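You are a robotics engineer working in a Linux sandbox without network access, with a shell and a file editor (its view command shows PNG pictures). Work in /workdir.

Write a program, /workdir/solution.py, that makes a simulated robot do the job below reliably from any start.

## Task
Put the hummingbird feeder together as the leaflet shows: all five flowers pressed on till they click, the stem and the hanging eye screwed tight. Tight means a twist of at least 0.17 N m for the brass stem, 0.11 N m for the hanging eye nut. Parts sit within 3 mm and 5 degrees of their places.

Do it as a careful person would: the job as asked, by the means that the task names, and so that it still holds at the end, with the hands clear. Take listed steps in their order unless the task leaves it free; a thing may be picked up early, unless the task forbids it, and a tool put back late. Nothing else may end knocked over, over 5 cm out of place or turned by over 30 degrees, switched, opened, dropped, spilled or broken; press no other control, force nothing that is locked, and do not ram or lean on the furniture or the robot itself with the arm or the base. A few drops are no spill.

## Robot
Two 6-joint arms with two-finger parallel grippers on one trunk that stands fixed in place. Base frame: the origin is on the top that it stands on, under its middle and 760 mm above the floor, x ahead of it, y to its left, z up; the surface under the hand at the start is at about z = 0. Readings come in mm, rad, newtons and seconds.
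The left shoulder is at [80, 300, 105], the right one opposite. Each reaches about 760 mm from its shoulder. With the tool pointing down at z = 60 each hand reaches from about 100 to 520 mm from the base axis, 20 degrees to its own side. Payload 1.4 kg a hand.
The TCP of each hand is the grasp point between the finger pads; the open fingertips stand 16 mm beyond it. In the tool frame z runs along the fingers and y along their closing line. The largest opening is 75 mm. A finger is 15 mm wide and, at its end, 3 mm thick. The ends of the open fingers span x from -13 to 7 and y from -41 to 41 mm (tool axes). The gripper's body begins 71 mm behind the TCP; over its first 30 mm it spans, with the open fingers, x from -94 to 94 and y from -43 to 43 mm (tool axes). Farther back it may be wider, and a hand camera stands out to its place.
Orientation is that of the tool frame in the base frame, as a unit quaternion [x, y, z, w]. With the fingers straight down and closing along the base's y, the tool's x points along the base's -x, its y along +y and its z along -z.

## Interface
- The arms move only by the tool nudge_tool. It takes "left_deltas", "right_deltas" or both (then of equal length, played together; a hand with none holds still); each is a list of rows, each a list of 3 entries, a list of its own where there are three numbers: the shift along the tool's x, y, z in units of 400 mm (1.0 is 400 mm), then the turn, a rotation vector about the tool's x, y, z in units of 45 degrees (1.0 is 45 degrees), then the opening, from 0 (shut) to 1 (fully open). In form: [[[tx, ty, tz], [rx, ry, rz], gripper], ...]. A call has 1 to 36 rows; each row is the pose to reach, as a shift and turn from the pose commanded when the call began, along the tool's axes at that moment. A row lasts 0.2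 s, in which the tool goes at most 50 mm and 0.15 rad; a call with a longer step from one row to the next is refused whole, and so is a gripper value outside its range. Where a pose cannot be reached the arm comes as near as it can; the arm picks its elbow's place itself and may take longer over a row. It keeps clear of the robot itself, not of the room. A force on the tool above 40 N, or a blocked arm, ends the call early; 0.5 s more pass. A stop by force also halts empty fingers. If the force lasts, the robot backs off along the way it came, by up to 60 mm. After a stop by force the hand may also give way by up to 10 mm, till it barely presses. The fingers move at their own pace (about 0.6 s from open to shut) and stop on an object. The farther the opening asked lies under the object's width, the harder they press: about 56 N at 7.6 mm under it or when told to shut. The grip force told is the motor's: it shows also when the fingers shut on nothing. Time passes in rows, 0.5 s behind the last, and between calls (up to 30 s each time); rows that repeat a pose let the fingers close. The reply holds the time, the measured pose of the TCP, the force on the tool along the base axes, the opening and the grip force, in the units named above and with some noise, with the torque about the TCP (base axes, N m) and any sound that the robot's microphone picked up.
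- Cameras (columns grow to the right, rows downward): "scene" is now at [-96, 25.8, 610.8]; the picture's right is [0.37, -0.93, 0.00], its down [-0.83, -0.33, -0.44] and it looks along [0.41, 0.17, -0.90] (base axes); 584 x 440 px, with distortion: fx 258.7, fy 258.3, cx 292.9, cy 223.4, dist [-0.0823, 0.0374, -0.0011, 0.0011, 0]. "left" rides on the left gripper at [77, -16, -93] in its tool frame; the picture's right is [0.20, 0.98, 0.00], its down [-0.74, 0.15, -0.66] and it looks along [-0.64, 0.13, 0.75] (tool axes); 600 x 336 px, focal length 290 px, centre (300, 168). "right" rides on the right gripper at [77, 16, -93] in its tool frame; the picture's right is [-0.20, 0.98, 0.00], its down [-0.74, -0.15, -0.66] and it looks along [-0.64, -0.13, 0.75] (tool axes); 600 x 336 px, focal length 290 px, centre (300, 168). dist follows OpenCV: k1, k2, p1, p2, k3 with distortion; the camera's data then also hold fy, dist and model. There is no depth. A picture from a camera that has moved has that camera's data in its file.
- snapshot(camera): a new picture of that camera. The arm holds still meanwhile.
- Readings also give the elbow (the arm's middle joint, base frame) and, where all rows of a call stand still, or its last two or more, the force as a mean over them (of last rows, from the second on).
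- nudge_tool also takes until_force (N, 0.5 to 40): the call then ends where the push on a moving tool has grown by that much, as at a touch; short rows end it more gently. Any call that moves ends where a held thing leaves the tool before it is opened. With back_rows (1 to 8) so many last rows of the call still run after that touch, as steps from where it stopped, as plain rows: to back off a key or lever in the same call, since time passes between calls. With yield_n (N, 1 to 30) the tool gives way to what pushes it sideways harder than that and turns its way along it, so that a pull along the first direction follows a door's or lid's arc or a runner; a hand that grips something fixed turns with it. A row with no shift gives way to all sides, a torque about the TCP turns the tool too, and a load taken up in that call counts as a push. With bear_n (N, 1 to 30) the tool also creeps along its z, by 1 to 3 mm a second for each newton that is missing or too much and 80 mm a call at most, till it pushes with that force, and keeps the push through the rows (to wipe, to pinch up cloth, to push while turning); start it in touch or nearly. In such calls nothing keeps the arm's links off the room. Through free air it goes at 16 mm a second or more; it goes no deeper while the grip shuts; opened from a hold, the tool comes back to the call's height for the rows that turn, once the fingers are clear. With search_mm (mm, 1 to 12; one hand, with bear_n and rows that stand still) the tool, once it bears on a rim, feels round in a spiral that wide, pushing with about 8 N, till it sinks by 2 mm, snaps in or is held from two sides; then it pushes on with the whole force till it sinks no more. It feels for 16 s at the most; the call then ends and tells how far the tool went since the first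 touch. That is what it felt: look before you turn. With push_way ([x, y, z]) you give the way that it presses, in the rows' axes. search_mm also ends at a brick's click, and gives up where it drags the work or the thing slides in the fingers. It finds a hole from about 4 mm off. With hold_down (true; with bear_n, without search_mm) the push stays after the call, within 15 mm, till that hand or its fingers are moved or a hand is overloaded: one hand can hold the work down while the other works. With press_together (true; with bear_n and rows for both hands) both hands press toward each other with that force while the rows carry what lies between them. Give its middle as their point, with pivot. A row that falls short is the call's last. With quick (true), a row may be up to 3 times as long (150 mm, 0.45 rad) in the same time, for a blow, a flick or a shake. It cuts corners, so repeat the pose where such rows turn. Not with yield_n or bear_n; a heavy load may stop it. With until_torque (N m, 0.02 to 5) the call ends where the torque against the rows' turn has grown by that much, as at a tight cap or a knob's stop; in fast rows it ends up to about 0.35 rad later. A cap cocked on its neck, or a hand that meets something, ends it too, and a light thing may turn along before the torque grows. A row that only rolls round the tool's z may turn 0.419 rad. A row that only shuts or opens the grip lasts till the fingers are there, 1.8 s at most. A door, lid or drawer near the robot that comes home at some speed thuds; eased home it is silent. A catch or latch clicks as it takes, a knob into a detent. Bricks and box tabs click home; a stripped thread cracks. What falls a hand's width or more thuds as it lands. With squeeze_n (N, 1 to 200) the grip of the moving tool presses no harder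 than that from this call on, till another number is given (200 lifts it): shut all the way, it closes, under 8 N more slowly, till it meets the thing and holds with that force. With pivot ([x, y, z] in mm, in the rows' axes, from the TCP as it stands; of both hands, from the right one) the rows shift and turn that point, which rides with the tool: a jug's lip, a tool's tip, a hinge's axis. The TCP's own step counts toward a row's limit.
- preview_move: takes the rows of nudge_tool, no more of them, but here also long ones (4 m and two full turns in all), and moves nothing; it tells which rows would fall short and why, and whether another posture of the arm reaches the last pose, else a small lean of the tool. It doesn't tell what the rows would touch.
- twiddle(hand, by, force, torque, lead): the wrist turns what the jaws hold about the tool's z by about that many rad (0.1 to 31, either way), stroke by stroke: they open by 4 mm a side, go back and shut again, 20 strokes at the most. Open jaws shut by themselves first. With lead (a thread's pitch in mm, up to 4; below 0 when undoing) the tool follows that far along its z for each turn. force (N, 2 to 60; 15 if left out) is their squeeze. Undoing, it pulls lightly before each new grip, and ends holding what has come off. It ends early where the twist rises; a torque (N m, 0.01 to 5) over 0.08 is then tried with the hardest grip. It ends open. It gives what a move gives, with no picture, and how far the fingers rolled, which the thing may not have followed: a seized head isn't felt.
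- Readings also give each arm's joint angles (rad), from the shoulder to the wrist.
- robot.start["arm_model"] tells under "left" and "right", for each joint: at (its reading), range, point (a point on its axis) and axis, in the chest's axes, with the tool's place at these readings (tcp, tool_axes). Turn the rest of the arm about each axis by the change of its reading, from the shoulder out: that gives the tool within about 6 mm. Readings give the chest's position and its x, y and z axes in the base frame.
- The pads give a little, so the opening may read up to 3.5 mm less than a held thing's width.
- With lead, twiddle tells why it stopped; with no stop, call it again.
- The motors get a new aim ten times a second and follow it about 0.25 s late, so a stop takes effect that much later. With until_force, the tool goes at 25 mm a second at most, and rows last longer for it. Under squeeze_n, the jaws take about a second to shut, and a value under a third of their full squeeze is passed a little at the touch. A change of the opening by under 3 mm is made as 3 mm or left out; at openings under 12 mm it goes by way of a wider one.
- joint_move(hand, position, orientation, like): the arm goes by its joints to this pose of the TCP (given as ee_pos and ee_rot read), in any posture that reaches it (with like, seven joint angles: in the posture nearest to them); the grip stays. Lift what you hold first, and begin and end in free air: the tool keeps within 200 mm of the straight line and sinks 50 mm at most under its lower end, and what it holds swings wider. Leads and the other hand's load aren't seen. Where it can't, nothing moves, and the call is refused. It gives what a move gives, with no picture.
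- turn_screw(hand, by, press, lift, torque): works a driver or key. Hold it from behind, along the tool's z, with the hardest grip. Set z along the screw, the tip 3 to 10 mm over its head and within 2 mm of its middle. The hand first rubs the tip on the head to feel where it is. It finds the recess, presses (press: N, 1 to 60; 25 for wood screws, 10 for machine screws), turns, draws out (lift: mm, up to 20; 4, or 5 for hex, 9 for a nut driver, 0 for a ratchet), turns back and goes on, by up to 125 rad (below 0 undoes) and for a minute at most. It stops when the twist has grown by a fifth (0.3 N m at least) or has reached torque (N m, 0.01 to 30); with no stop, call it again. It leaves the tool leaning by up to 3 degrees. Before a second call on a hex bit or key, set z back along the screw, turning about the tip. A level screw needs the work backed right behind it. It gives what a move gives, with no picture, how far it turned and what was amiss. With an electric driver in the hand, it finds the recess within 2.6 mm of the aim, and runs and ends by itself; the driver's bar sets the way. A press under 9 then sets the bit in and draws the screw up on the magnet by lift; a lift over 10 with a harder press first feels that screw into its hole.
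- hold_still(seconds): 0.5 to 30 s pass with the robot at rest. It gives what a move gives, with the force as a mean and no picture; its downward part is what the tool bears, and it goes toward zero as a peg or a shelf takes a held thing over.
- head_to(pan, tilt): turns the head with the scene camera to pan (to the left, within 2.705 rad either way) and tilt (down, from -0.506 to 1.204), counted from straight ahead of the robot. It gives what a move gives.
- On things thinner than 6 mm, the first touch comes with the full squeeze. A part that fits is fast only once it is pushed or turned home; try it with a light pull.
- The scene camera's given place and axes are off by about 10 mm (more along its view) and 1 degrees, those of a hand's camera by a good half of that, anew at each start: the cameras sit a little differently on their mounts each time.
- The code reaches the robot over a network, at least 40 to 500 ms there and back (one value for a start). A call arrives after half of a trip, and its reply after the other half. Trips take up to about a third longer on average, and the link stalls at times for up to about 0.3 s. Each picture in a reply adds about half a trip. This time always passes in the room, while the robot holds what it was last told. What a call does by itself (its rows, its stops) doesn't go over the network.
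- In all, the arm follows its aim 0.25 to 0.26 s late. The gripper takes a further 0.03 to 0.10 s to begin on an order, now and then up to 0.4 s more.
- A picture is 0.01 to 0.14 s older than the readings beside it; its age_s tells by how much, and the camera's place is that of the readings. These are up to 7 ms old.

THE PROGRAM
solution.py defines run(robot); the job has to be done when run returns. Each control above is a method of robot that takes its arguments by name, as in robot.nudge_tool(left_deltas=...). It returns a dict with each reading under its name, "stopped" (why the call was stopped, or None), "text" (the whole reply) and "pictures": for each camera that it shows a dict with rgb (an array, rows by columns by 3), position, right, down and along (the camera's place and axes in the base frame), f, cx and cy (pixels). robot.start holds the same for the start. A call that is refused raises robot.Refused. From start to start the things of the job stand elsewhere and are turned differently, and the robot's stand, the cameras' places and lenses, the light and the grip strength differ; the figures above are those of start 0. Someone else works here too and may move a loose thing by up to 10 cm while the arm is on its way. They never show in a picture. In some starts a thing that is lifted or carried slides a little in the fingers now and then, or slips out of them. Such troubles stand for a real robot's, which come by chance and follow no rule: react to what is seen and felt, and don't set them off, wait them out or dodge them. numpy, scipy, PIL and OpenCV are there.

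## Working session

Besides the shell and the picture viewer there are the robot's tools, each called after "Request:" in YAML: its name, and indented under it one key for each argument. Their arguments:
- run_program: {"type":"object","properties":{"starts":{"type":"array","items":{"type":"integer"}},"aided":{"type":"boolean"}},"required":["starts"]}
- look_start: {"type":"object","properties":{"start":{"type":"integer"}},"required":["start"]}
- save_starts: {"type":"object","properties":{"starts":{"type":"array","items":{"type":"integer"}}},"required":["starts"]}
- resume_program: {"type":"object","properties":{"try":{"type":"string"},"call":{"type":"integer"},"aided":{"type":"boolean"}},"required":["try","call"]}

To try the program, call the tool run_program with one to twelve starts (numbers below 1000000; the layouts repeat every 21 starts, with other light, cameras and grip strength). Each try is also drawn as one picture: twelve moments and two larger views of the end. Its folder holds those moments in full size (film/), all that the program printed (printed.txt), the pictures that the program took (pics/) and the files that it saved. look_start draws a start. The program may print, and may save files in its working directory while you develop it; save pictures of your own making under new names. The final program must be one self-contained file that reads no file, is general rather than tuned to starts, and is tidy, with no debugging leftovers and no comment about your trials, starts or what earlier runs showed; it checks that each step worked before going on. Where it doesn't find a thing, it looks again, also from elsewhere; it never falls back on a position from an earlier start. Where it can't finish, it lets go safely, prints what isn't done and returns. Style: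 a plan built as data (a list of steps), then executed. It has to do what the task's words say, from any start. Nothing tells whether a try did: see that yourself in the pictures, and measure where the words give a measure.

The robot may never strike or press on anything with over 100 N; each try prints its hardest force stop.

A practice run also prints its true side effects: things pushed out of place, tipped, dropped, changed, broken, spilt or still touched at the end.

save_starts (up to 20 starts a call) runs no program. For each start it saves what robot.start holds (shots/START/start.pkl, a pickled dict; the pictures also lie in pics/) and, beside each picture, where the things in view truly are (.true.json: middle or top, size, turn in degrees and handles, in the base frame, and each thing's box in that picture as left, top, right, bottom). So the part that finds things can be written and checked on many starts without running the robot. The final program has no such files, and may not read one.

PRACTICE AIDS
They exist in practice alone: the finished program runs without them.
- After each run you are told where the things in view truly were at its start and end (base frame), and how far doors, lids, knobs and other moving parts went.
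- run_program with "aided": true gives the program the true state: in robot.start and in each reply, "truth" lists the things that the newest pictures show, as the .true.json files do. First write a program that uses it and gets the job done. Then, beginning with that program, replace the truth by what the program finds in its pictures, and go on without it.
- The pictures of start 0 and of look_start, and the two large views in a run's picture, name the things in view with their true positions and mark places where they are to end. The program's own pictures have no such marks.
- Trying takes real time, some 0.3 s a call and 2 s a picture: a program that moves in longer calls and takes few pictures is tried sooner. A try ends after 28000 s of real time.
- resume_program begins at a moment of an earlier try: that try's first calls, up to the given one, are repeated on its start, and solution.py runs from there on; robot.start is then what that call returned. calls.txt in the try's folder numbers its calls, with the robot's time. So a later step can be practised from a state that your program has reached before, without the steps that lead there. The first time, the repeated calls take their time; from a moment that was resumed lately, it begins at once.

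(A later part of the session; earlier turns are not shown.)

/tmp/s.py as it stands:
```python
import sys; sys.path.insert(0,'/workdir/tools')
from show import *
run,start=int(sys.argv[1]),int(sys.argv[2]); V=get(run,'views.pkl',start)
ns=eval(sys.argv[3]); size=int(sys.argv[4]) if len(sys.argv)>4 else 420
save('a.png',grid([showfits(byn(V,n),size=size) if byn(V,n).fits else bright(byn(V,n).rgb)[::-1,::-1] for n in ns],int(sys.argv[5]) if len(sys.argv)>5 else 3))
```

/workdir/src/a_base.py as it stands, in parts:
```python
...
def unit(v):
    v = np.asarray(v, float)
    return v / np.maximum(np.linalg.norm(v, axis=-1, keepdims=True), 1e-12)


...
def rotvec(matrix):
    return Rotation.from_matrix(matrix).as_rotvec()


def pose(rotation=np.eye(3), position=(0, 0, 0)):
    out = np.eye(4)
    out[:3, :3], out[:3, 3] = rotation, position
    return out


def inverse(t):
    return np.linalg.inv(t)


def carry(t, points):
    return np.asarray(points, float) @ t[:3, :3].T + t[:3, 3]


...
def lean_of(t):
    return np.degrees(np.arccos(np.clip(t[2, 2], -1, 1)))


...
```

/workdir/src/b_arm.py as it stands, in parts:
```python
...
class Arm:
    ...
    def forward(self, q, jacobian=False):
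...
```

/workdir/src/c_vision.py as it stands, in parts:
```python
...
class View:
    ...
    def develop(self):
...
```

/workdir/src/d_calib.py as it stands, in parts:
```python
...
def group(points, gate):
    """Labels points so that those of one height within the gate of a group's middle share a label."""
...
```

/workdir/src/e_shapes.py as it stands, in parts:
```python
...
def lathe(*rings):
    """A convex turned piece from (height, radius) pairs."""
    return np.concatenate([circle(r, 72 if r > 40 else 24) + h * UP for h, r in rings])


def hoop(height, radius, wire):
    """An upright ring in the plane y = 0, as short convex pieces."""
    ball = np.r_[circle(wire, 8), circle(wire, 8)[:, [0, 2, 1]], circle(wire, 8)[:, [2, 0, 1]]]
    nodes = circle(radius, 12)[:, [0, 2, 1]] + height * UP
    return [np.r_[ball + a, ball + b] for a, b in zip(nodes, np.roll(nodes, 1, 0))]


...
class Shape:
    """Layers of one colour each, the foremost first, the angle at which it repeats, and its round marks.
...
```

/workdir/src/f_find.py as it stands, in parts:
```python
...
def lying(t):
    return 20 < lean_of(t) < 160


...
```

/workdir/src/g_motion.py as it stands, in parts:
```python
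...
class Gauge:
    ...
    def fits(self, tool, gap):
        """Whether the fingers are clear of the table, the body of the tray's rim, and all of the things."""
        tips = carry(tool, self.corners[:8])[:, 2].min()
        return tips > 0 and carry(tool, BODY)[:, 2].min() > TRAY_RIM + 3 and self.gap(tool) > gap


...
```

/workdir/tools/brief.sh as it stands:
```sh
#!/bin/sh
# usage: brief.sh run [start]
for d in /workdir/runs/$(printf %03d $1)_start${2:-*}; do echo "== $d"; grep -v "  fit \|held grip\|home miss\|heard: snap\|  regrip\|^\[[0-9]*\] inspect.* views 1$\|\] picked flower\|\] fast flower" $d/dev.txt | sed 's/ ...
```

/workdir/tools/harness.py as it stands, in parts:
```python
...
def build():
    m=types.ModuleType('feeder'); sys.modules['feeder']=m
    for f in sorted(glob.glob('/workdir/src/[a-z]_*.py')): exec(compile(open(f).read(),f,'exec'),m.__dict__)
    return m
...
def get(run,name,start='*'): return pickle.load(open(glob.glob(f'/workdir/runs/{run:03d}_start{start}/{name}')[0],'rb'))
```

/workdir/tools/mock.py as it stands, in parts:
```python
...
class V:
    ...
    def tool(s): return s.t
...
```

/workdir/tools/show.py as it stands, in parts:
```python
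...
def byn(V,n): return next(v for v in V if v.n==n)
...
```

View /workdir/view/a.png

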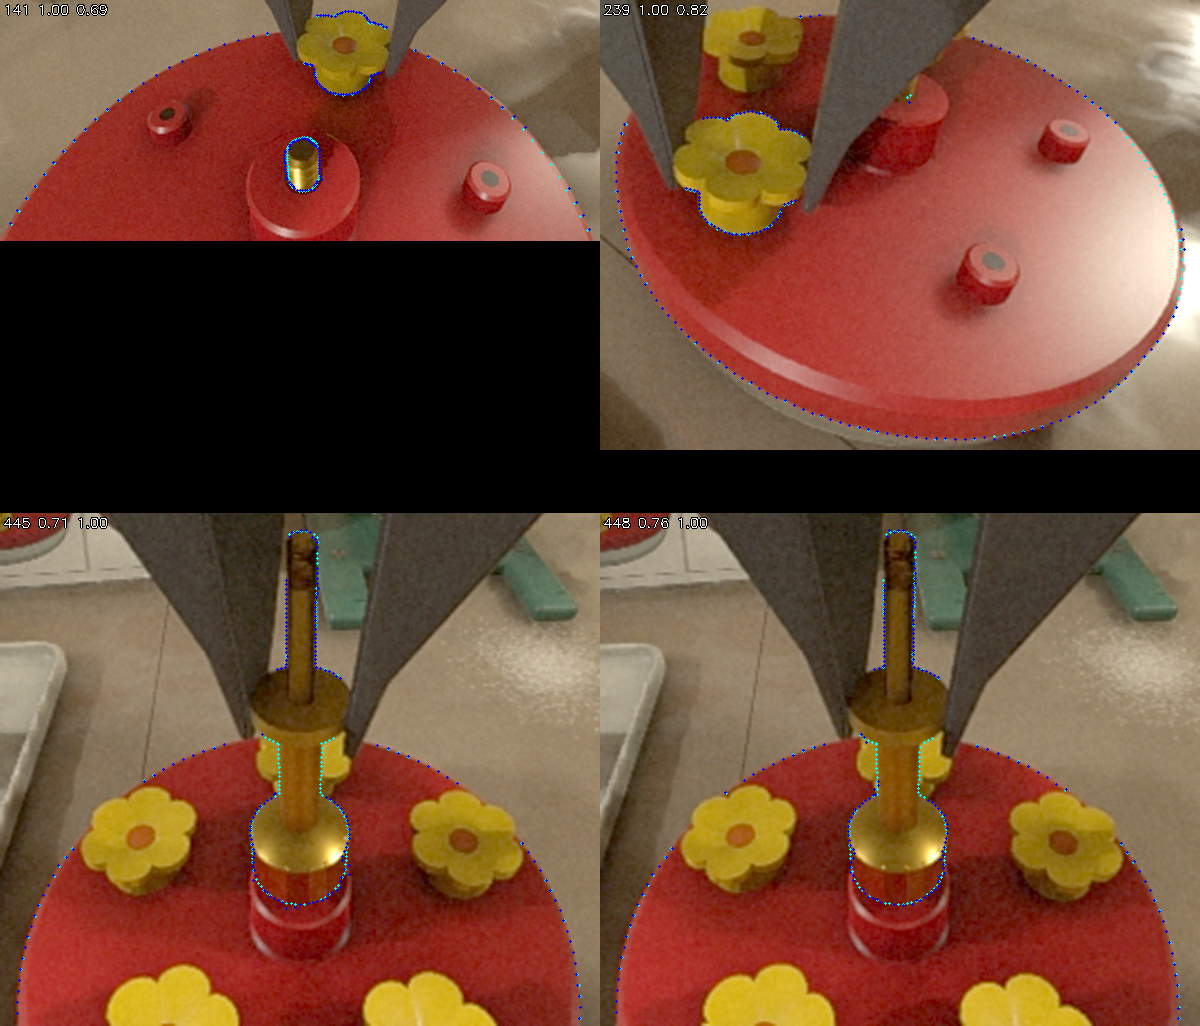

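```bash
cd /workdir; sed -n 1,75p src/c_vision.py; cat > /tmp/t2.py <<'E'
import sys; sys.path.insert(0,'/workdir/tools')
from harness import *
F=build(); from scipy.spatial.transform import Rotation as R
for run,start in ((42,61),(42,53),(42,23),(38,37)):
    V=get(run,'views.pkl',start); L={e['n']:e for e in get(run,'log.pkl',start)}
    D=[]
    for v in V:
        r=L[v.n-1]['r']
        if 'left_ee_pos' not in r: continue
        t=F.pose(R.from_quat(r['left_ee_rot']).as_matrix(),r['left_ee_pos']); d=F.inverse(t)@v.read
        D.append(np.r_[d[:3,3],np.degrees(F.rotvec(d[:3,:3]))])
    D=np.array(D); print(start,'median',np.median(D,0),'std',D.std(0),'max',np.abs(D).max(0))
print(L[v.n]['r'].keys())
E
python3 /tmp/t2.py
```

```text
# ---------------------------------------------------------------- pictures

# One finger in the tool frame, y counted from its pad: the edges that the camera sees, and its bulk.
FINGER = np.array([[6.18, 3.12, 14.61], [6.53, 7.57, -11.75], [7.0, 23.16, -50],
                   [6.18, 0, 14.61], [-5.92, 0, 14.61], [-47.68, 2.52, -31]])
FINGER_EDGES = ((0, 1, 8, 1), (1, 2, 10, 1), (3, 4, 3, -1), (4, 5, 14, -1))
FINGER_KNEE = [[6.5, 7.6, -11.8], [6.5, 0, -11.8], [-30, 1.4, -11.8], [-30, 7.6, -11.8]]
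FINGER_BULK = (np.array([[6.2, 3.1, TIP], [6.2, 0, TIP], [-5.9, 0, TIP], [-5.9, 3.1, TIP]] + FINGER_KNEE),
               np.array(FINGER_KNEE + [[7, 31, -69], [7, 0, -69], [-82, 3, -69], [-82, 20, -69]]))
PALM = np.array([[x, y, z] for x in (-94, 10) for y in (-45, 45) for z in (-68, -100)])
SIZE = (336, 600)


def sample(image, pixels):
    p = np.asarray(pixels, np.float32)
    values = ndi.map_coordinates(image, [p[..., 1].ravel(), p[..., 0].ravel()], order=1, mode="nearest")
    return values.reshape(p.shape[:-1])


def nearest(image, pixels):
    cols, rows = np.moveaxis(np.clip(np.rint(pixels), 0, [SIZE[1] - 1, SIZE[0] - 1]).astype(int), -1, 0)
    return image[rows, cols]


def covered(mask, pixels):
    return nearest(mask, pixels) > 0


def blur(image, sigma):
    return cv2.GaussianBlur(image.astype(np.float32), (0, 0), sigma)


def circle(radius, count=32):
    return radius * np.array([heading(a) for a in np.arange(count) * 360 / count])


def paint(pieces, camera, mask=None):
    """The pixels covered by convex pieces."""
    mask = np.zeros(SIZE, np.uint8) if mask is None else mask
    for piece in pieces:
        corners = np.clip(camera.project(piece), -3000, 3000)
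        cv2.fillConvexPoly(mask, cv2.convexHull(np.rint(corners * 16).astype(np.int32)), 1, shift=4)
    return mask


def hand_pieces(width):
    return [(piece + [0, width / 2, 0]) * [1, side, 1] for piece in FINGER_BULK for side in (1, -1)] + [PALM]


def find_edges(image, pixels, normals, reach):
    """Where the image rises most steeply along each normal, and how steeply."""
    t = np.arange(-reach - 1, reach + 1.01, 0.5)
    v = sample(image, pixels[:, None] + normals[:, None] * t[None, :, None])
    g = v[:, 2:] - v[:, :-2]
    g, t = 0.25 * g[:, :-2] + 0.5 * g[:, 1:-1] + 0.25 * g[:, 2:], t[2:-2]
    k, i = np.clip(g.argmax(1), 1, len(t) - 2), np.arange(len(pixels))
    a, b, c = g[i, k - 1], g[i, k], g[i, k + 1]
    at = t[k] + 0.5 * np.clip(0.5 * (a - c) / np.minimum(a - 2 * b + c, -1e-9), -0.5, 0.5)
    return pixels + normals * at[:, None], b * ((b >= a) & (b >= c))


class View:
    """A hand picture with the readings it was taken at. The grey fingers give its white balance."""

    def __init__(self, arm, rgb, read):
        self.arm, self.rgb, self.read = arm, rgb, read
        self.q, self.width = arm.joints(), arm.width()
        self.develop()

    def develop(self):
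        hand = paint(hand_pieces(self.width), Camera(np.eye(4), self.arm.error))
        self.hidden = cv2.dilate(hand, np.ones((5, 5), np.uint8)) > 0
        grey = np.median(self.rgb[cv2.erode(hand, np.ones((25, 25), np.uint8)) > 0], axis=0) + 4
        r, g, b = np.moveaxis(blur(self.rgb, 0.6) * (grey.mean() / grey).astype(np.float32), 2, 0)
        self.ratio = {"red": np.log((r + 8) / (g + 8)), "yellow": np.log((g + 8) / (b + 8))}
61 median [-2.08 -0.02  2.47 -0.01  0.    0.05] std [0.42 0.49 0.16 0.05 0.05 0.05] max [2.81 1.31 2.85 0.19 0.15 0.18]
53 median [ 0.07 -0.72  0.38  0.04  0.03  0.01] std [0.68 0.61 0.23 0.07 0.06 0.05] max [1.51 1.89 0.92 0.19 0.17 0.16]
23 median [ 0.54  0.5   0.19 -0.06  0.01  0.02] std [0.63 0.51 0.22 0.08 0.06 0.05] max [1.66 1.31 0.79 0.23 0.17 0.19]
37 median [0.47 0.66 0.65 0.03 0.08 0.02] std [0.51 0.44 0.24 0.07 0.06 0.05] max [1.31 1.14 1.72 0.22 0.27 0.13]
dict_keys(['stopped', 'text', 'taken', 'truth'])
```

```bash
cd /workdir; cat > /tmp/t2.py <<'E'
import sys; sys.path.insert(0,'/workdir/tools')
from harness import *
F=build(); from scipy.spatial.transform import Rotation as R
for run,start in ((42,61),(42,53),(42,23),(38,37),(38,40),(37,10)):
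    V=get(run,'views.pkl',start); L={e['n']:e for e in get(run,'log.pkl',start)}
    A=[];y=[];W=[];tags=[]
    for v in V:
        r=L[v.n-1]['r']
        if 'left_ee_pos' not in r: continue
        t=F.pose(v.arm.forward(v.q)[:3,:3],r['left_ee_pos'])
        A.append(np.c_[np.eye(3),t[:3,:3]]); y.append(v.read[:3,3]-t[:3,3]); W.append(np.degrees(F.rotvec(t[:3,:3].T@v.read[:3,:3]))); tags.append(v.tag.split('>')[-2])
    A=np.array(A);y=np.array(y);W=np.array(W); x=np.linalg.lstsq(A.reshape(-1,6),y.ravel(),rcond=None)[0]; e=y-A@x
    print(start,'base',x[:3],'tool',x[3:],'res',e.std(0),np.abs(e).max(0),'rot',W.mean(0),W.std(0))
    if start==53:
        for tg in set(tags): m=np.array(tags)==tg; print('   ',tg,m.sum(),e[m].mean(0),e[m].std(0))
E
python3 /tmp/t2.py; sed -n 75,110p src/c_vision.py; cat src/d_calib.py
```

```text
61 base [ 0.85 -0.53 -1.34] tool [-1.49  0.12  0.99] res [0.17 0.16 0.15] [0.68 0.51 0.51] rot [-0.    0.    0.05] [0.05 0.05 0.05]
53 base [-0.54 -0.77 -1.22] tool [ 0.1  -0.18 -0.85] res [0.21 0.17 0.17] [0.92 0.75 0.46] rot [0.03 0.03 0.  ] [0.06 0.07 0.05]
    survey 56 [-0.   -0.    0.01] [0.2  0.21 0.18]
    set_on 20 [0.02 0.04 0.05] [0.31 0.23 0.16]
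    find_feeder 6 [-0.05 -0.02 -0.06] [0.12 0.1  0.13]
    fetch 16 [ 0.02 -0.01  0.01] [0.15 0.12 0.16]
    pick 26 [ 0.01  0.04 -0.01] [0.17 0.12 0.16]
    look_at_feeder 17 [-0.07 -0.06 -0.05] [0.15 0.11 0.18]
    lower 17 [ 0.05 -0.02 -0.01] [0.25 0.09 0.16]
23 base [ 0.59  0.68 -0.94] tool [ 0.11 -0.16 -0.7 ] res [0.2  0.18 0.18] [0.89 0.51 0.46] rot [-0.04  0.02  0.02] [0.07 0.07 0.06]
37 base [ 0.7   0.62 -1.6 ] tool [ 0.06 -0.17 -0.9 ] res [0.16 0.15 0.2 ] [0.36 0.44 0.99] rot [0.02 0.06 0.02] [0.06 0.08 0.05]
40 base [-0.66  0.42 -1.07] tool [ 0.15 -0.04 -0.76] res [0.2  0.18 0.18] [0.79 0.78 0.82] rot [-0.01 -0.   -0.1 ] [0.06 0.05 0.05]
10 base [ 0.53  0.72 -1.11] tool [ 0.1  -0.17 -0.67] res [0.17 0.19 0.17] [0.44 0.69 0.69] rot [-0.03  0.03 -0.01] [0.05 0.05 0.05]
        self.ratio = {"red": np.log((r + 8) / (g + 8)), "yellow": np.log((g + 8) / (b + 8))}
        self.tint = {colour: 0.9 * np.tanh(ratio / 0.9) for colour, ratio in self.ratio.items()}
        self.channels = r, g, b
        self.mask = {"red": (self.ratio["red"] > 0.55) & (self.ratio["yellow"] < 0.35),
                     "yellow": self.ratio["yellow"] > 0.55}
        self.solid = {colour: ndi.binary_fill_holes(ndi.binary_closing(mask, iterations=2) | mask)
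                      for colour, mask in self.mask.items()}

    def tool(self, error=None):
        return self.arm.correct(self.read, self.q, error)

    def camera(self, error=None):
        return Camera(self.tool(error), self.arm.error if error is None else error)

    def sees(self, pixels):
        inside = (np.abs(pixels - CENTRE) < CENTRE - 2).all(-1)
        return inside & ~covered(self.hidden, pixels)


def round_spots(view, image, within, z, radius, ring):
    """Level round spots at height z that are brighter than all round them: centres and contrasts."""
    camera = view.camera()
    bump = blur(image, 1.3) - blur(image, 4.0)
    rows, cols = np.nonzero((bump == ndi.maximum_filter(bump, 5)) & (bump > 0.03) & within)
    centres = camera.at_height(np.c_[cols, rows], z)
    centres = centres[np.linalg.norm(centres - camera.position, axis=1) < 450]
    grid = np.c_[np.mgrid[-1:1.01:0.125, -1:1.01:0.125].reshape(2, -1).T * ring, np.zeros(289)]
    grid = grid[np.linalg.norm(grid, axis=1) < ring]
    core, contrast = np.linalg.norm(grid, axis=1) < 0.6 * radius, np.zeros(0)
    for _ in range(4 if len(centres) else 0):
        inner = sample(image, camera.project(centres[:, None] + grid))
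        outer = sample(image, camera.project(centres[:, None] + circle(ring, 16)))
        level, peak = np.median(outer, axis=1), inner[:, core].mean(1)
        w = np.clip((inner - level[:, None]) / np.maximum(peak - level, 1e-3)[:, None] - 0.3, 0, 0.5) + 1e-9
        centres = centres + w @ grid / w.sum(1)[:, None]
        contrast = peak - np.sort(outer, axis=1)[:, -2]
# ---------------------------------------------------------------- calibration

def finger_outline(width, camera):
    """Points on the open fingers' outline in the tool frame, their pixels and outward normals."""
    points, ways = [], []
    for side in (1, -1):
        corners = (FINGER + [0, width / 2, 0]) * [1, side, 1]
        for a, b, count, sense in FINGER_EDGES:
            share = (np.arange(count) + 0.8) / (count + 0.6)
            points.append(corners[a] + share[:, None] * (corners[b] - corners[a]))
            ways.append(np.tile((corners[b] - corners[a]) * side * sense, (count, 1)))
    points = np.concatenate(points)
    pixels = camera.project(points)
    along = unit(camera.project(points + 1e-3 * np.concatenate(ways)) - pixels)
    return points, pixels, np.c_[along[:, 1], -along[:, 0]]


def finger_misfit(edges, error):
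    miss = Camera(np.eye(4), error).project(edges[:, :3]) - edges[:, 3:5]
    return (miss * edges[:, 5:]).sum(1) * min(1, np.sqrt(40 / len(edges)))


def fit_mount(views):
    """Finds the camera's place on the hand from the fingers. Returns it and the edges used."""
    images = [np.log(blur(v.rgb[..., 0], 0.6) + 25) for v in views]
    soft = [blur(image, 1.5) for image in images[:4]]
    grid = np.mgrid[-14:14.1, -14:14.1].reshape(2, -1).T
    best, error = -np.inf, None
    for depth in range(-24, 25, 4):
        trial = USUAL_ERROR.copy()
        trial[CAMERA][2] = depth
        camera, total = Camera(np.eye(4), trial), 0
        for view, image in zip(views, soft):
            points, pixels, normals = finger_outline(view.width, camera)
            moved = pixels - grid[:, None] * FOCAL / camera.local(points)[None, :, 2:]
            rise = sample(image, moved + 2 * normals) - sample(image, moved - 2 * normals)
            total = total + np.clip(rise, -0.1, 0.25).sum(1)
        if total.max() > best:
            trial[CAMERA][:2] = grid[total.argmax()]
            best, error = total.max(), trial
    for reach in (6, 4, 2, 2):
        found = []
        for view, image in zip(views, images):
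            points, pixels, normals = finger_outline(view.width, Camera(np.eye(4), error))
            pixels, rise = find_edges(image, pixels, normals, reach)
            found.append(np.c_[points, pixels, normals][rise > 0.04])
        edges = np.concatenate(found)
        error, _ = solve(lambda e: np.r_[finger_misfit(edges, e), 0.3 * (e - USUAL_ERROR) / ERROR_SPREAD], error, 0.5, 5)
    return error, edges


def group(points, gate):
    """Labels points so that those of one height within the gate of a group's middle share a label."""
    labels, middles = np.zeros(len(points), int), []
    for i, p in enumerate(points):
        gaps = [np.linalg.norm((p - m) * [1, 1, 100]) for m in middles]
        if not gaps or min(gaps) > gate:
            labels[i] = len(middles)
            middles.append(p)
        else:
            labels[i] = np.argmin(gaps)
            middles[labels[i]] = points[:i + 1][labels[:i + 1] == labels[i]].mean(0)
    return labels, np.array(middles)


def whitening(view, points, noise):
    """Weights for a view's pixel errors that allow for the play in the arm's joints."""
    camera, tcp = view.camera(), view.tool()[:3, 3]
    _, jac = view.arm.forward(view.q, True)
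    moves = [camera.project(points + play * (j[:3] + np.cross(j[3:] / 200, points - tcp))) - camera.project(points)
             for j, play in zip(jac.T, JOINT_PLAY)]
    moves = np.reshape(moves, (6, -1))
    values, vectors = np.linalg.eigh(moves.T @ moves + noise ** 2 * np.eye(2 * len(points)))
    return vectors / np.sqrt(values) @ vectors.T


def calibrate(arm, views):
    """Finds the errors with which flower eyes and spigot dots stay put from view to view.

    Returns how many sightings agree with that.
    """
    arm.error, edges = fit_mount(views)
    count = len(arm.error)
    for gate, noise in ((22, 1.5), (8, 0.3), (4, 0.1)):
        seen = []
        for view in views:
            view.develop()
            points = np.r_[flower_eyes(view, TRAY_FLOOR + EYE_Z), spigot_dots(view, SPIGOT_Z, min(gate, 7))]
            if len(points):
                seen.append((view, points, view.camera().project(points), whitening(view, points, noise)))
        if len(seen) < 3:
            return 0
        labels, marks = group(np.concatenate([s[1] for s in seen]), gate)
        labels = np.split(labels, np.cumsum([len(s[1]) for s in seen])[:-1])
        pairs = {(a, b) for own in labels for a in own for b in own if a < b and min(marks[[a, b], 2]) > SPIGOT_Z - 1}
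        a, b = np.array(sorted(pairs), int).reshape(-1, 2).T
        chords = 2 * SPIGOT_RING * np.sin(np.radians(np.where(np.linalg.norm(marks[a] - marks[b], axis=1) < 78, 36, 72)))

        def residuals(x):
            error, places = x[:count], np.c_[x[count:].reshape(-1, 2), marks[:, 2]]
            misses = [weights @ (view.camera(error).project(places[own]) - pixels).ravel()
                      for (view, _, pixels, weights), own in zip(seen, labels)]
            return np.r_[np.concatenate(misses), (np.linalg.norm(places[a] - places[b], axis=1) - chords) / noise,
                         finger_misfit(edges, error) / 0.25, (error - USUAL_ERROR) / ERROR_SPREAD]

        x, r = solve(residuals, np.r_[arm.error, marks[:, :2].ravel()], 4.0, 8)
        arm.error, labels = x[:count], np.concatenate(labels)
    return ((np.abs(r[:2 * len(labels)]).reshape(-1, 2).max(1) < 3.5) & (np.bincount(labels)[labels] > 1)).sum()
```

```bash
cd /workdir; cat > /tmp/seat.py <<'E'
import re,glob,sys,numpy as np
from collections import defaultdict
H=defaultdict(list)
for f in sorted(glob.glob('/workdir/runs/0*/dev.txt')):
    run=f.split('/')[3]
    if int(run[:3])<int(sys.argv[1]): continue
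    h=fd=None
    for l in open(f):
        m=re.search(r'fit (sight_held|sight_feeder) (\w+) s\S+ \[([^\]]*)\]',l)
        if m:
            p=np.array(m.group(3).split(),float)
            if m.group(1)=='sight_held': h=p
            else: fd=p
        m=re.search(r'seated (\w+)',l)
        if m and m.group(1)!='cover' and h is not None: H[m.group(1),run].append((h[2]-fd[2],np.linalg.norm((h-fd)[:2])))
for k in sorted(H): print(k,' '.join('%.1f'%a[0]+('' if k[0]=='flower' else '(%.1f)'%a[1]) for a in H[k][:22]))
E
python3 /tmp/seat.py 33; echo; awk -F'[][]' '$2>=305 && $2<=325' runs/042_start23/dev.txt | cut -c1-170
```

```text
('cup', '037_start10') 118.6(1.6)
('cup', '038_start37') 118.3(0.0)
('cup', '038_start40') 118.6(1.0)
('cup', '042_start23') 118.3(1.6)
('cup', '042_start53') 119.7(2.6)
('flower', '037_start10') 47.9 47.8 40.9 41.9 42.5 42.3 42.2
('flower', '038_start32') 42.2
('flower', '038_start37') 41.4 41.6 42.9 48.5 48.5 48.6 48.1 48.2 42.3 43.1
('flower', '038_start40') 42.4 43.2 42.9 42.7 41.3
('flower', '042_start23') 41.4 41.8 43.1 42.7 42.3
('flower', '042_start53') 49.0 48.6 42.0 41.2 42.4 50.1 50.1 43.1 43.2 42.4
('flower', '042_start61') 41.7 42.4 50.2 50.3 50.3 43.1 43.0 50.4 50.5 50.2 43.1 43.2 49.8 49.8 49.8 49.7 49.7 49.9 50.0 50.1 42.9 50.0
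('nut', '037_start10') 155.9(0.6) 155.1(3.7) 151.9(1.7)
('nut', '038_start37') 153.5(1.6) 153.6(1.3) 149.8(2.8)
('nut', '042_start53') 154.8(3.3) 154.8(3.0) 155.1(3.2) 150.4(0.4)
('stem', '037_start10') 66.4(1.2)
('stem', '038_start37') 66.1(1.0)
('stem', '038_start40') 69.9(2.4) 66.2(1.1)
('stem', '042_start23') 66.3(1.0)
('stem', '042_start53') 70.1(2.2) 66.3(0.8)
('stem', '042_start61') 69.5(2.6) 69.6(3.8) 69.7(6.5) 66.2(0.6) 66.4(0.7) 70.2(4.1) 70.2(3.1) 66.8(0.9) 67.1(1.2) 66.9(0.9) 70.3(5.4) 70.0(7.6) 70.1(2.2) 70.3(4.0) 70.2(6.5) 66.9(1.0) 67.0(1.1) 66.9(0.9) 66.8(0.9) 67.4(1.3) 67.2(1.0) 67.1(1.0)

[306]   home miss [ 0.47  0.38 -1.01] bias [ 0.19 -1.36] calls 4
[310]   fit sight_held cup s0.75 [185.  -15.3 119.2] lean 0.4 yaw -68 marks  | cup[187, -17, 132]t1y-133
[310]   held grip [-0.3 -0.1  8.4] axis [-0.2   0.02 -0.98]
[310]   fit sight_feeder feeder s0.68 [186.1 -16.4   0.9] lean 0.2 yaw -66 marks e1 | basin[188, -18, 35]t0y96
[310] seated cup  from rest [-0.78  0.15  0.91] F [2.5, -3.6, 6.4]
[315]   fit sight_feeder feeder s0.76 [187.  -16.4   1. ] lean 0.1 yaw -66 marks e1 | basin[188, -18, 35]t0y96
[315]   fit at_its_height cup s0.84 [186.8 -16.2 118.4] lean 0.0 yaw -68 marks  | cup[188, -17, 132]t0y-133
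[317]   fit sight_feeder feeder s0.81 [186.5 -16.7   1. ] lean 0.1 yaw -67 marks e4e2e1e0 | basin[188, -18, 35]t0y96
[319]   fit sight_feeder feeder s0.84 [187.2 -15.9  -0.2] lean 0.1 yaw -67 marks e2e1 | basin[188, -18, 35]t0y96
[319] inspect c+f?f+f?f?f+c+f+f+f+f?f+c+f+f+f+f+f+ views 3
[319] DONE slide the ant moat cup onto the stem t 794.0 real 1410 cup[188, -17, 132]t0y-133 basin[188, -18, 35]t0y96
[319] upending (20, array([ 0.51, -0.07, -0.86]))
[321]   fit pick nut s0.48 [422.9 119.3  16.1] lean 90.0 yaw -97 marks  | nut[404, 118, 16]t90y-95 walnut[334, -480, 23]t0y90
[321] TROUBLE the nut is not where it was in do>set_on>fetch>stand_up>pick | taken
```

```bash
cd /workdir; python3 /tmp/s.py 42 23 "321,364,407,450" 400 4; grep -h "survey" runs/042_start23/dev.txt | cut -c1-250; grep -h "fit pick nut" runs/03[3-9]*/dev.txt runs/04*/dev.txt | cut -c1-90; for r in 037_start10 038_start37 038_start40 042_start53 042_start23; do grep -B14 "\] tighten True" runs/$r/dev.txt | grep -o "work [0-9]*" | tr '\n' ' '; echo; done
```

```text
[32] survey flower[267, 204, 4]l0; flower[267, 264, 4]l0; flower[328, 204, 4]l0; flower[267, 142, 4]l0; flower[321, 278, 4]l0; stem[420, 216, 17]l92; basin[336, -115, 0]l0; cup[394, 279, 4]l0; nut[422, 115, 16]l90; cover[292, 452, 0]l0 real 129
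[362] survey nut[426, 117, 16]l90 real 1541
[405] survey nut[425, 118, 16]l90 real 1687
[448] survey nut[425, 117, 16]l90 real 1826
[307]   fit pick nut s0.62 [338.4 124.5  16.1] lean 90.0 yaw 129 marks  | nut[355, 132, 16
[322]   fit pick nut s0.93 [328.  196.7   4. ] lean 0.0 yaw 85 marks  | nut[331, 193, 24]t
[375]   fit pick nut s0.86 [332.3 201.4   4. ] lean 0.0 yaw -12 marks  | nut[334, 196, 24]
[344]   fit pick nut s0.83 [340.2 124.4   4. ] lean 0.0 yaw 0 marks  | nut[328, 121, 24]t0
[392]   fit pick nut s0.59 [315.4 134.9  16.1] lean 90.0 yaw -112 marks  | nut[305, 140, 1
[502]   fit pick nut s0.30 [262.8 208.1   4. ] lean 0.0 yaw -29 marks  | nut[252, 213, 13]
[573]   fit pick nut s0.36 [256.7 213.2   4. ] lean 0.0 yaw 86 marks  | nut[252, 213, 13]t
[614]   fit pick nut s0.43 [240.9 217.7   4. ] lean 0.0 yaw 138 marks  | nut[252, 213, 13]
[321]   fit pick nut s0.48 [422.9 119.3  16.1] lean 90.0 yaw -97 marks  | nut[404, 118, 16
[364]   fit pick nut s0.44 [422.9 119.1  16.1] lean 90.0 yaw -96 marks  | nut[404, 118, 16
[407]   fit pick nut s0.49 [422.9 119.2  16.1] lean 90.0 yaw -96 marks  | nut[404, 118, 16
[450]   fit pick nut s0.43 [422.7 119.1  16.1] lean 90.0 yaw -97 marks  | nut[404, 118, 16
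[638]   fit pick nut s0.86 [226.  132.3   4. ] lean 0.0 yaw 2 marks  | nut[241, 134, 24]t0
work 160 work 380 work 600 work 819 work 1039 work 1259 work 1478 work 1698 work 1918 work 2137 work 2165 work 1831 work 1895 work 1960 work 2025 work 2090 work 2154 work 2173 
work 1064 work 1249 work 1434 work 1618 work 1803 work 1988 work 2169 work 1482 work 1607 work 1731 work 1856 work 1981 work 2106 work 2162 
work 380 work 599 work 819 work 1038 work 1258 work 1477 work 1697 work 1917 work 2136 work 2169 
work 1040 work 1260 work 1479 work 1699 work 1919 work 2139 work 2178 work 1617 work 1737 work 1856 work 1976 work 2096 work 2176 
work 1414 work 1623 work 1833 work 2043 work 2151 
```

View /workdir/view/a.png

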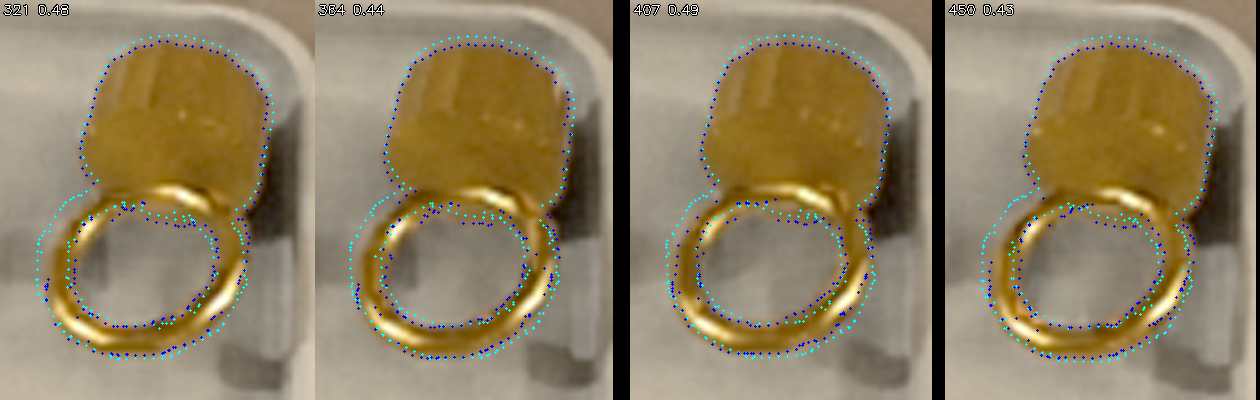

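```bash
cd /workdir; cat tools/show.py | head -40; cat > /tmp/t3.py <<'E'
import sys; sys.path.insert(0,'/workdir/tools')
from show import *
out=[]
for run,start,n in ((42,23,321),(42,23,450),(38,40,392),(37,10,307)):
    V=get(run,'views.pkl',start); v=byn(V,n); v.arm.error=v.error; v.develop(); f=v.fits[0]; t=f['t']; shape=SHAPES['nut']; v.fits=[]
    along=unit(t[:3,2]*[1,1,0]); axes=np.array([along,np.cross(UP,along),UP]).T
    for sp in ([5,5,0,0,0,20],[5,5,0,20,0,20],[5,5,2,20,0,20],[5,5,5,20,10,20]):
        r=fit(v,shape,t,sp,7*UP,axes); r=fit(v,shape,r.pose,sp,7*UP,axes)
        print(start,sp,'s%.2f'%r.support,r.pose[:3,3],'lean %.1f'%lean_of(r.pose),'roll %.0f'%np.degrees(np.arcsin(r.pose[2,0])))
E
python3 /tmp/t3.py
```

```text
import sys; sys.path.insert(0,'/workdir/tools')
from harness import *
from logs import *
F=build(); globals().update({k:v for k,v in F.__dict__.items() if not k.startswith('__')})
def zoom(v,items,size=300,pad=8,edges=True,text='',k=None):
    """items: (shape,pose[,screens])"""
    if not hasattr(v,'ratio'): v.develop()
    c=v.camera(); P=[];E=[np.zeros((0,2))]
    for it in items:
        for col,pts,n in outline(v,c,it[0],it[1],*it[2:]):
            p=c.project(pts); P.append(p)
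            if len(p): e,g=colour_edges(v,col,p,n,2); E.append(e[g])
    P=np.concatenate(P)
    if not len(P): P=np.array([[0,0],[599,335.]])
    lo=np.maximum(P.min(0)-pad,0).astype(int); hi=np.minimum(P.max(0)+pad,[599,335]).astype(int)
    k=k or size/(hi-lo+1).max()
    im=cv2.resize(bright(v.rgb,0.6,1.2)[lo[1]:hi[1]+1,lo[0]:hi[0]+1],None,fx=k,fy=k,interpolation=cv2.INTER_CUBIC)
    for pts,col in ((P,(0,255,255)),)+(((np.concatenate(E),(0,0,255)),) if edges else ()):
        for p in pts: cv2.circle(im,tuple(int(a) for a in (p-lo+.5)*k),1,col,-1)
    im=im[::-1,::-1].copy(); cv2.putText(im,text,(3,14),0,.45,(0,0,0),2);cv2.putText(im,text,(3,14),0,.45,(255,255,255),1); return im
def fitshape(f): return f['shape'] or SHAPES[f['name']]
def byn(V,n): return next(v for v in V if v.n==n)
def showfits(v,sel=None,**k):
    v.arm.error=np.r_[v.error,0,0][:14]
    return zoom(v,[(fitshape(f),f['pose'],f['k'].get('screens',())) for f in v.fits if sel is None or sel(f)],text=f"{v.n} "+' '.join('%.2f'%f['support'] for f in v.fits),**k)
23 [5, 5, 0, 0, 0, 20] s0.47 [422.76 119.34  16.1 ] lean 90.0 roll -0
23 [5, 5, 0, 20, 0, 20] s0.76 [422.68 119.4   16.07] lean 89.7 roll 15
23 [5, 5, 2, 20, 0, 20] s0.80 [425.   119.81  12.58] lean 89.7 roll 13
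23 [5, 5, 5, 20, 10, 20] s0.82 [424.18 119.81  13.17] lean 88.3 roll 13
23 [5, 5, 0, 0, 0, 20] s0.44 [422.66 119.09  16.1 ] lean 90.0 roll -0
23 [5, 5, 0, 20, 0, 20] s0.69 [422.43 119.29  16.07] lean 89.8 roll 16
23 [5, 5, 2, 20, 0, 20] s0.76 [424.82 119.5   12.32] lean 89.8 roll 14
23 [5, 5, 5, 20, 10, 20] s0.80 [423.74 119.49  13.12] lean 88.0 roll 14
40 [5, 5, 0, 0, 0, 20] s0.61 [315.11 134.98  16.1 ] lean 90.0 roll -0
40 [5, 5, 0, 20, 0, 20] s0.72 [316.3  134.43  16.09] lean 90.0 roll 16
40 [5, 5, 2, 20, 0, 20] s0.83 [318.59 133.62  12.09] lean 90.0 roll 13
40 [5, 5, 5, 20, 10, 20] s0.83 [317.2  134.15  13.1 ] lean 87.2 roll 14
10 [5, 5, 0, 0, 0, 20] s0.62 [338.36 124.48  16.1 ] lean 90.0 roll -0
10 [5, 5, 0, 20, 0, 20] s0.75 [338.08 124.11  16.08] lean 89.8 roll 15
10 [5, 5, 2, 20, 0, 20] s0.77 [339.05 125.48  13.6 ] lean 89.9 roll 14
10 [5, 5, 5, 20, 10, 20] s0.81 [338.7  124.8   15.55] lean 91.8 roll 13
```

```bash
cd /workdir; cat > /tmp/t4.py <<'E'
import sys; sys.path.insert(0,'/workdir/tools')
from show import *
def model(p): return Shape([("yellow",[lathe((0,p[0]),(p[1],p[0]),(p[2],3))]+hoop(p[3],p[4],p[5]))],180)
P=[];Hd=[]
for run,start in ((42,23),(38,40),(37,10),(38,37),(42,53)):
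    for v in get(run,'views.pkl',start):
        for f in v.fits:
            if f['name']=='nut' and f['why']=='pick' and f['support']>0.45 and not (start==23 and v.n>330): P.append((v,f,v.error))
            if f['name']=='nut' and f['why']=='sight_held' and lean_of(f['pose'])<20: Hd.append((v,f,v.error,start))
for v,f,e,*_ in P+Hd: v.arm.error=e; v.develop()
def go(v,t,shape,z):
    along=unit(t[:3,2]*[1,1,0]) if lying(t) else np.eye(3)[0]; axes=np.array([along,np.cross(UP,along),UP]).T
    return fit(v,shape,t,[5,5,z,20*lying(t),0,20],7*UP,axes)
T=[go(v,go(v,f['t'],SHAPES['nut'],0).pose,SHAPES['nut'],0).pose for v,f,e in P]
def score(p): s=model(p); return np.mean([go(v,t,s,0).support for (v,f,e),t in zip(P,T)])
p0=np.array([12.1,11.1,16,27,11.1,1.95]); p=p0.copy(); best=score(p); print(len(P),len(Hd),best)
for step in (0.3,0.15):
  for rep in range(2):
    for i in range(6):
        for s in (step,-step):
            q=p.copy(); q[i]+=s*(2 if i==2 else 1); sc=score(q)
            if sc>best+0.002: p,best=q,sc; break
  print(p,best)
for q in (p0,p):
    s=model(q); print('dz',np.array([go(v,t,s,5).pose[2,3]-t[2,3] for (v,f,e),t in zip(P,T)]))
    for st in (40,10,37,53):
        R=[(fit(v,s,f['t'],*f['a'],**f['k']),v) for v,f,e,a in Hd if a==st]
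        if R: print(st,np.mean([r.support for r,v in R]).round(2),np.mean([carry(inverse(v.tool())@r.pose,9*UP) for r,v in R],0))
E
time python3 /tmp/t4.py; grep -h "picked nut" runs/03[78]*/dev.txt runs/042*/dev.txt
```

```text
7 17 0.8121151001899282
[12.1  11.1  16.   26.4  10.8   1.95] 0.8565443662156557
[11.95 11.25 16.   26.4  10.8   1.8 ] 0.8717267110635155
dz [-3.59 -3.94 -2.53 -1.34 -1.31 -2.09 -1.85]
10 0.76 [0.61 0.07 8.17]
37 0.73 [-0.69  0.8  10.79]
53 0.86 [-2.13  0.1   9.16]
dz [-0.77 -1.01  0.85  1.21  1.11  0.49  0.78]
10 0.74 [ 1.62 -0.06  6.76]
37 0.79 [0.92 0.41 8.16]
53 0.9 [-0.71 -0.03  7.18]
[313] picked nut az 68 tilt 31 w 23.0 grip [0.  0.  7.6]
[327] picked nut az -82 tilt 12 w 22.8 grip [ 1.6 -0.   9.5]
[380] picked nut az 12 tilt 12 w 23.0 grip [ 0.4 -0.   8.1]
[349] picked nut az 31 tilt 18 w 23.0 grip [-0.2  0.   9.5]
[397] picked nut az 10 tilt 31 w 22.6 grip [-0.1  0.   9. ]
[643] picked nut az 47 tilt 12 w 23.0 grip [-1.1 -0.   8.8]
real	0m8.288s
user	0m7.765s
sys	0m0.215s
```

```bash
cd /workdir; cat > /tmp/t5.py <<'E'
import sys; sys.path.insert(0,'/workdir/tools')
from harness import *
F=build()
run,start=int(sys.argv[1]),int(sys.argv[2]); last={}
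for v in get(run,'views.pkl',start):
    for t in v.truth or []:
        if t['name'].startswith(tuple(sys.argv[3].split(','))):
            c=np.array(t['centre']); k=t['name']
            if k in last and np.linalg.norm(c-last[k][1])>float(sys.argv[4]): print(k,last[k][0],'->',v.n,last[k][1],c,v.tag)
            last[k]=(v.n,c)
E
python3 /tmp/t5.py 42 53 tray 0.9; python3 /tmp/t5.py 42 23 tray 0.9;  python3 /tmp/t5.py 42 61 "feeder basin" 12; python3 /tmp/t5.py 42 53 "feeder basin" 5; W=130 tools/brief.sh 42 53 | awk -F'[][]' '$2<=215' | head -40
```

```text
tray of feeder parts 337 -> 344 [240. 202.   8.] [245. 199.   8.] do>set_on>fetch>stand_up>pick>look_at
tray of feeder parts 427 -> 434 [245. 199.   8.] [248. 197.   8.] do>set_on>fetch>stand_up>pick>look_at
tray of feeder parts 453 -> 460 [248. 197.   8.] [250. 195.   8.] do>set_on>fetch>stand_up>pick>look_at
tray of feeder parts 523 -> 529 [250. 195.   8.] [251. 195.   8.] do>set_on>fetch>stand_up
tray of feeder parts 203 -> 211 [340. 202.   8.] [342. 201.   8.] do>set_on>fetch>pick>look_at
feeder basin 34 -> 46 [293. -99.  35.] [191. -16.  35.] do>inspect>look_at_feeder>look_at
feeder basin 34 -> 46 [ 185. -134.   35.] [195. -42.  35.] do>inspect>look_at_feeder>look_at
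== /workdir/runs/042_start53
[32] calibrated 24 [ 0.77  0.63  2.8  -0.21  0.36 -0.74  6.77 -0.69 -5.96 -0.38  0.06  0.17 -0.06 -1.14]
[32] survey flower[214, 200, 4]l0; basin[171, -137, 0]l0; flower[206, 268, 4]l0; flower[154, 200, 4]l0; stem[259, 117, 17]l92; flo
[39] picked basin az 4 tilt 25 w 23.0 grip [-1.1  0.   7.3]
[42] put_down basin [185. -50.   0.] lean 0 tilt 24
[46] DONE stand the basin within reach t 147.6 real 181 basin[195, -42, 35]t0y67 basin[195, -42, 35]t0y67
[53] picked cover az 25 tilt 12 w 27.2 grip [-0.   0.   7.5]
[63] seated cover  from rest [-1.03  0.88 22.47] F [1.3, -3.6, 8.7]
[65] seated cover  from rest [-0.98  1.47  1.97] F [0.8, 0.8, 1.7]
[70] DONE lay the cover on the basin t 201.5 real 266 cover[195, -42, 43]t0y127 basin[195, -42, 35]t0y67
[88] seated flower  from rest [-0.22  3.25  8.88] F [0.9, -4.8, 8.8]
[91] seated flower  from rest [-1.1   2.05  8.26] F [1.8, -4.5, 10.0]
[94] seated flower  from rest [0.59 0.14 1.55] F [1.6, -3.1, 8.0]
[102] DONE press flower 1 on till it clicks t 265.6 real 410 
[120] seated flower  from rest [1.82 0.22 0.62] F [0.9, -3.1, 4.1]
[130] DONE press flower 2 on till it clicks t 318.5 real 509 
[145] seated flower  from rest [-0.09  0.28  2.08] F [1.2, -3.5, 6.5]
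[152] DONE press flower 3 on till it clicks t 364.5 real 596 
[167] seated flower  from rest [-0.34 -0.42  9.56] F [2.2, -6.5, 12.4]
[170] seated flower  from rest [ 0.26 -0.28  9.65] F [2.3, -4.8, 11.8]
[173] seated flower ASTRAY from rest [-8.38  5.3   2.59] F [2.5, -3.7, 10.4]
[181] seated flower  from rest [-0.04  1.95  2.89] F [2.1, -2.4, 7.8]
[189] DONE press flower 4 on till it clicks t 442.0 real 761 
[206] seated flower  from rest [0.17 1.65 1.89] F [1.1, -2.7, 7.6]
[213] DONE press flower 5 on till it clicks t 487.9 real 837 
[213] upending None
```

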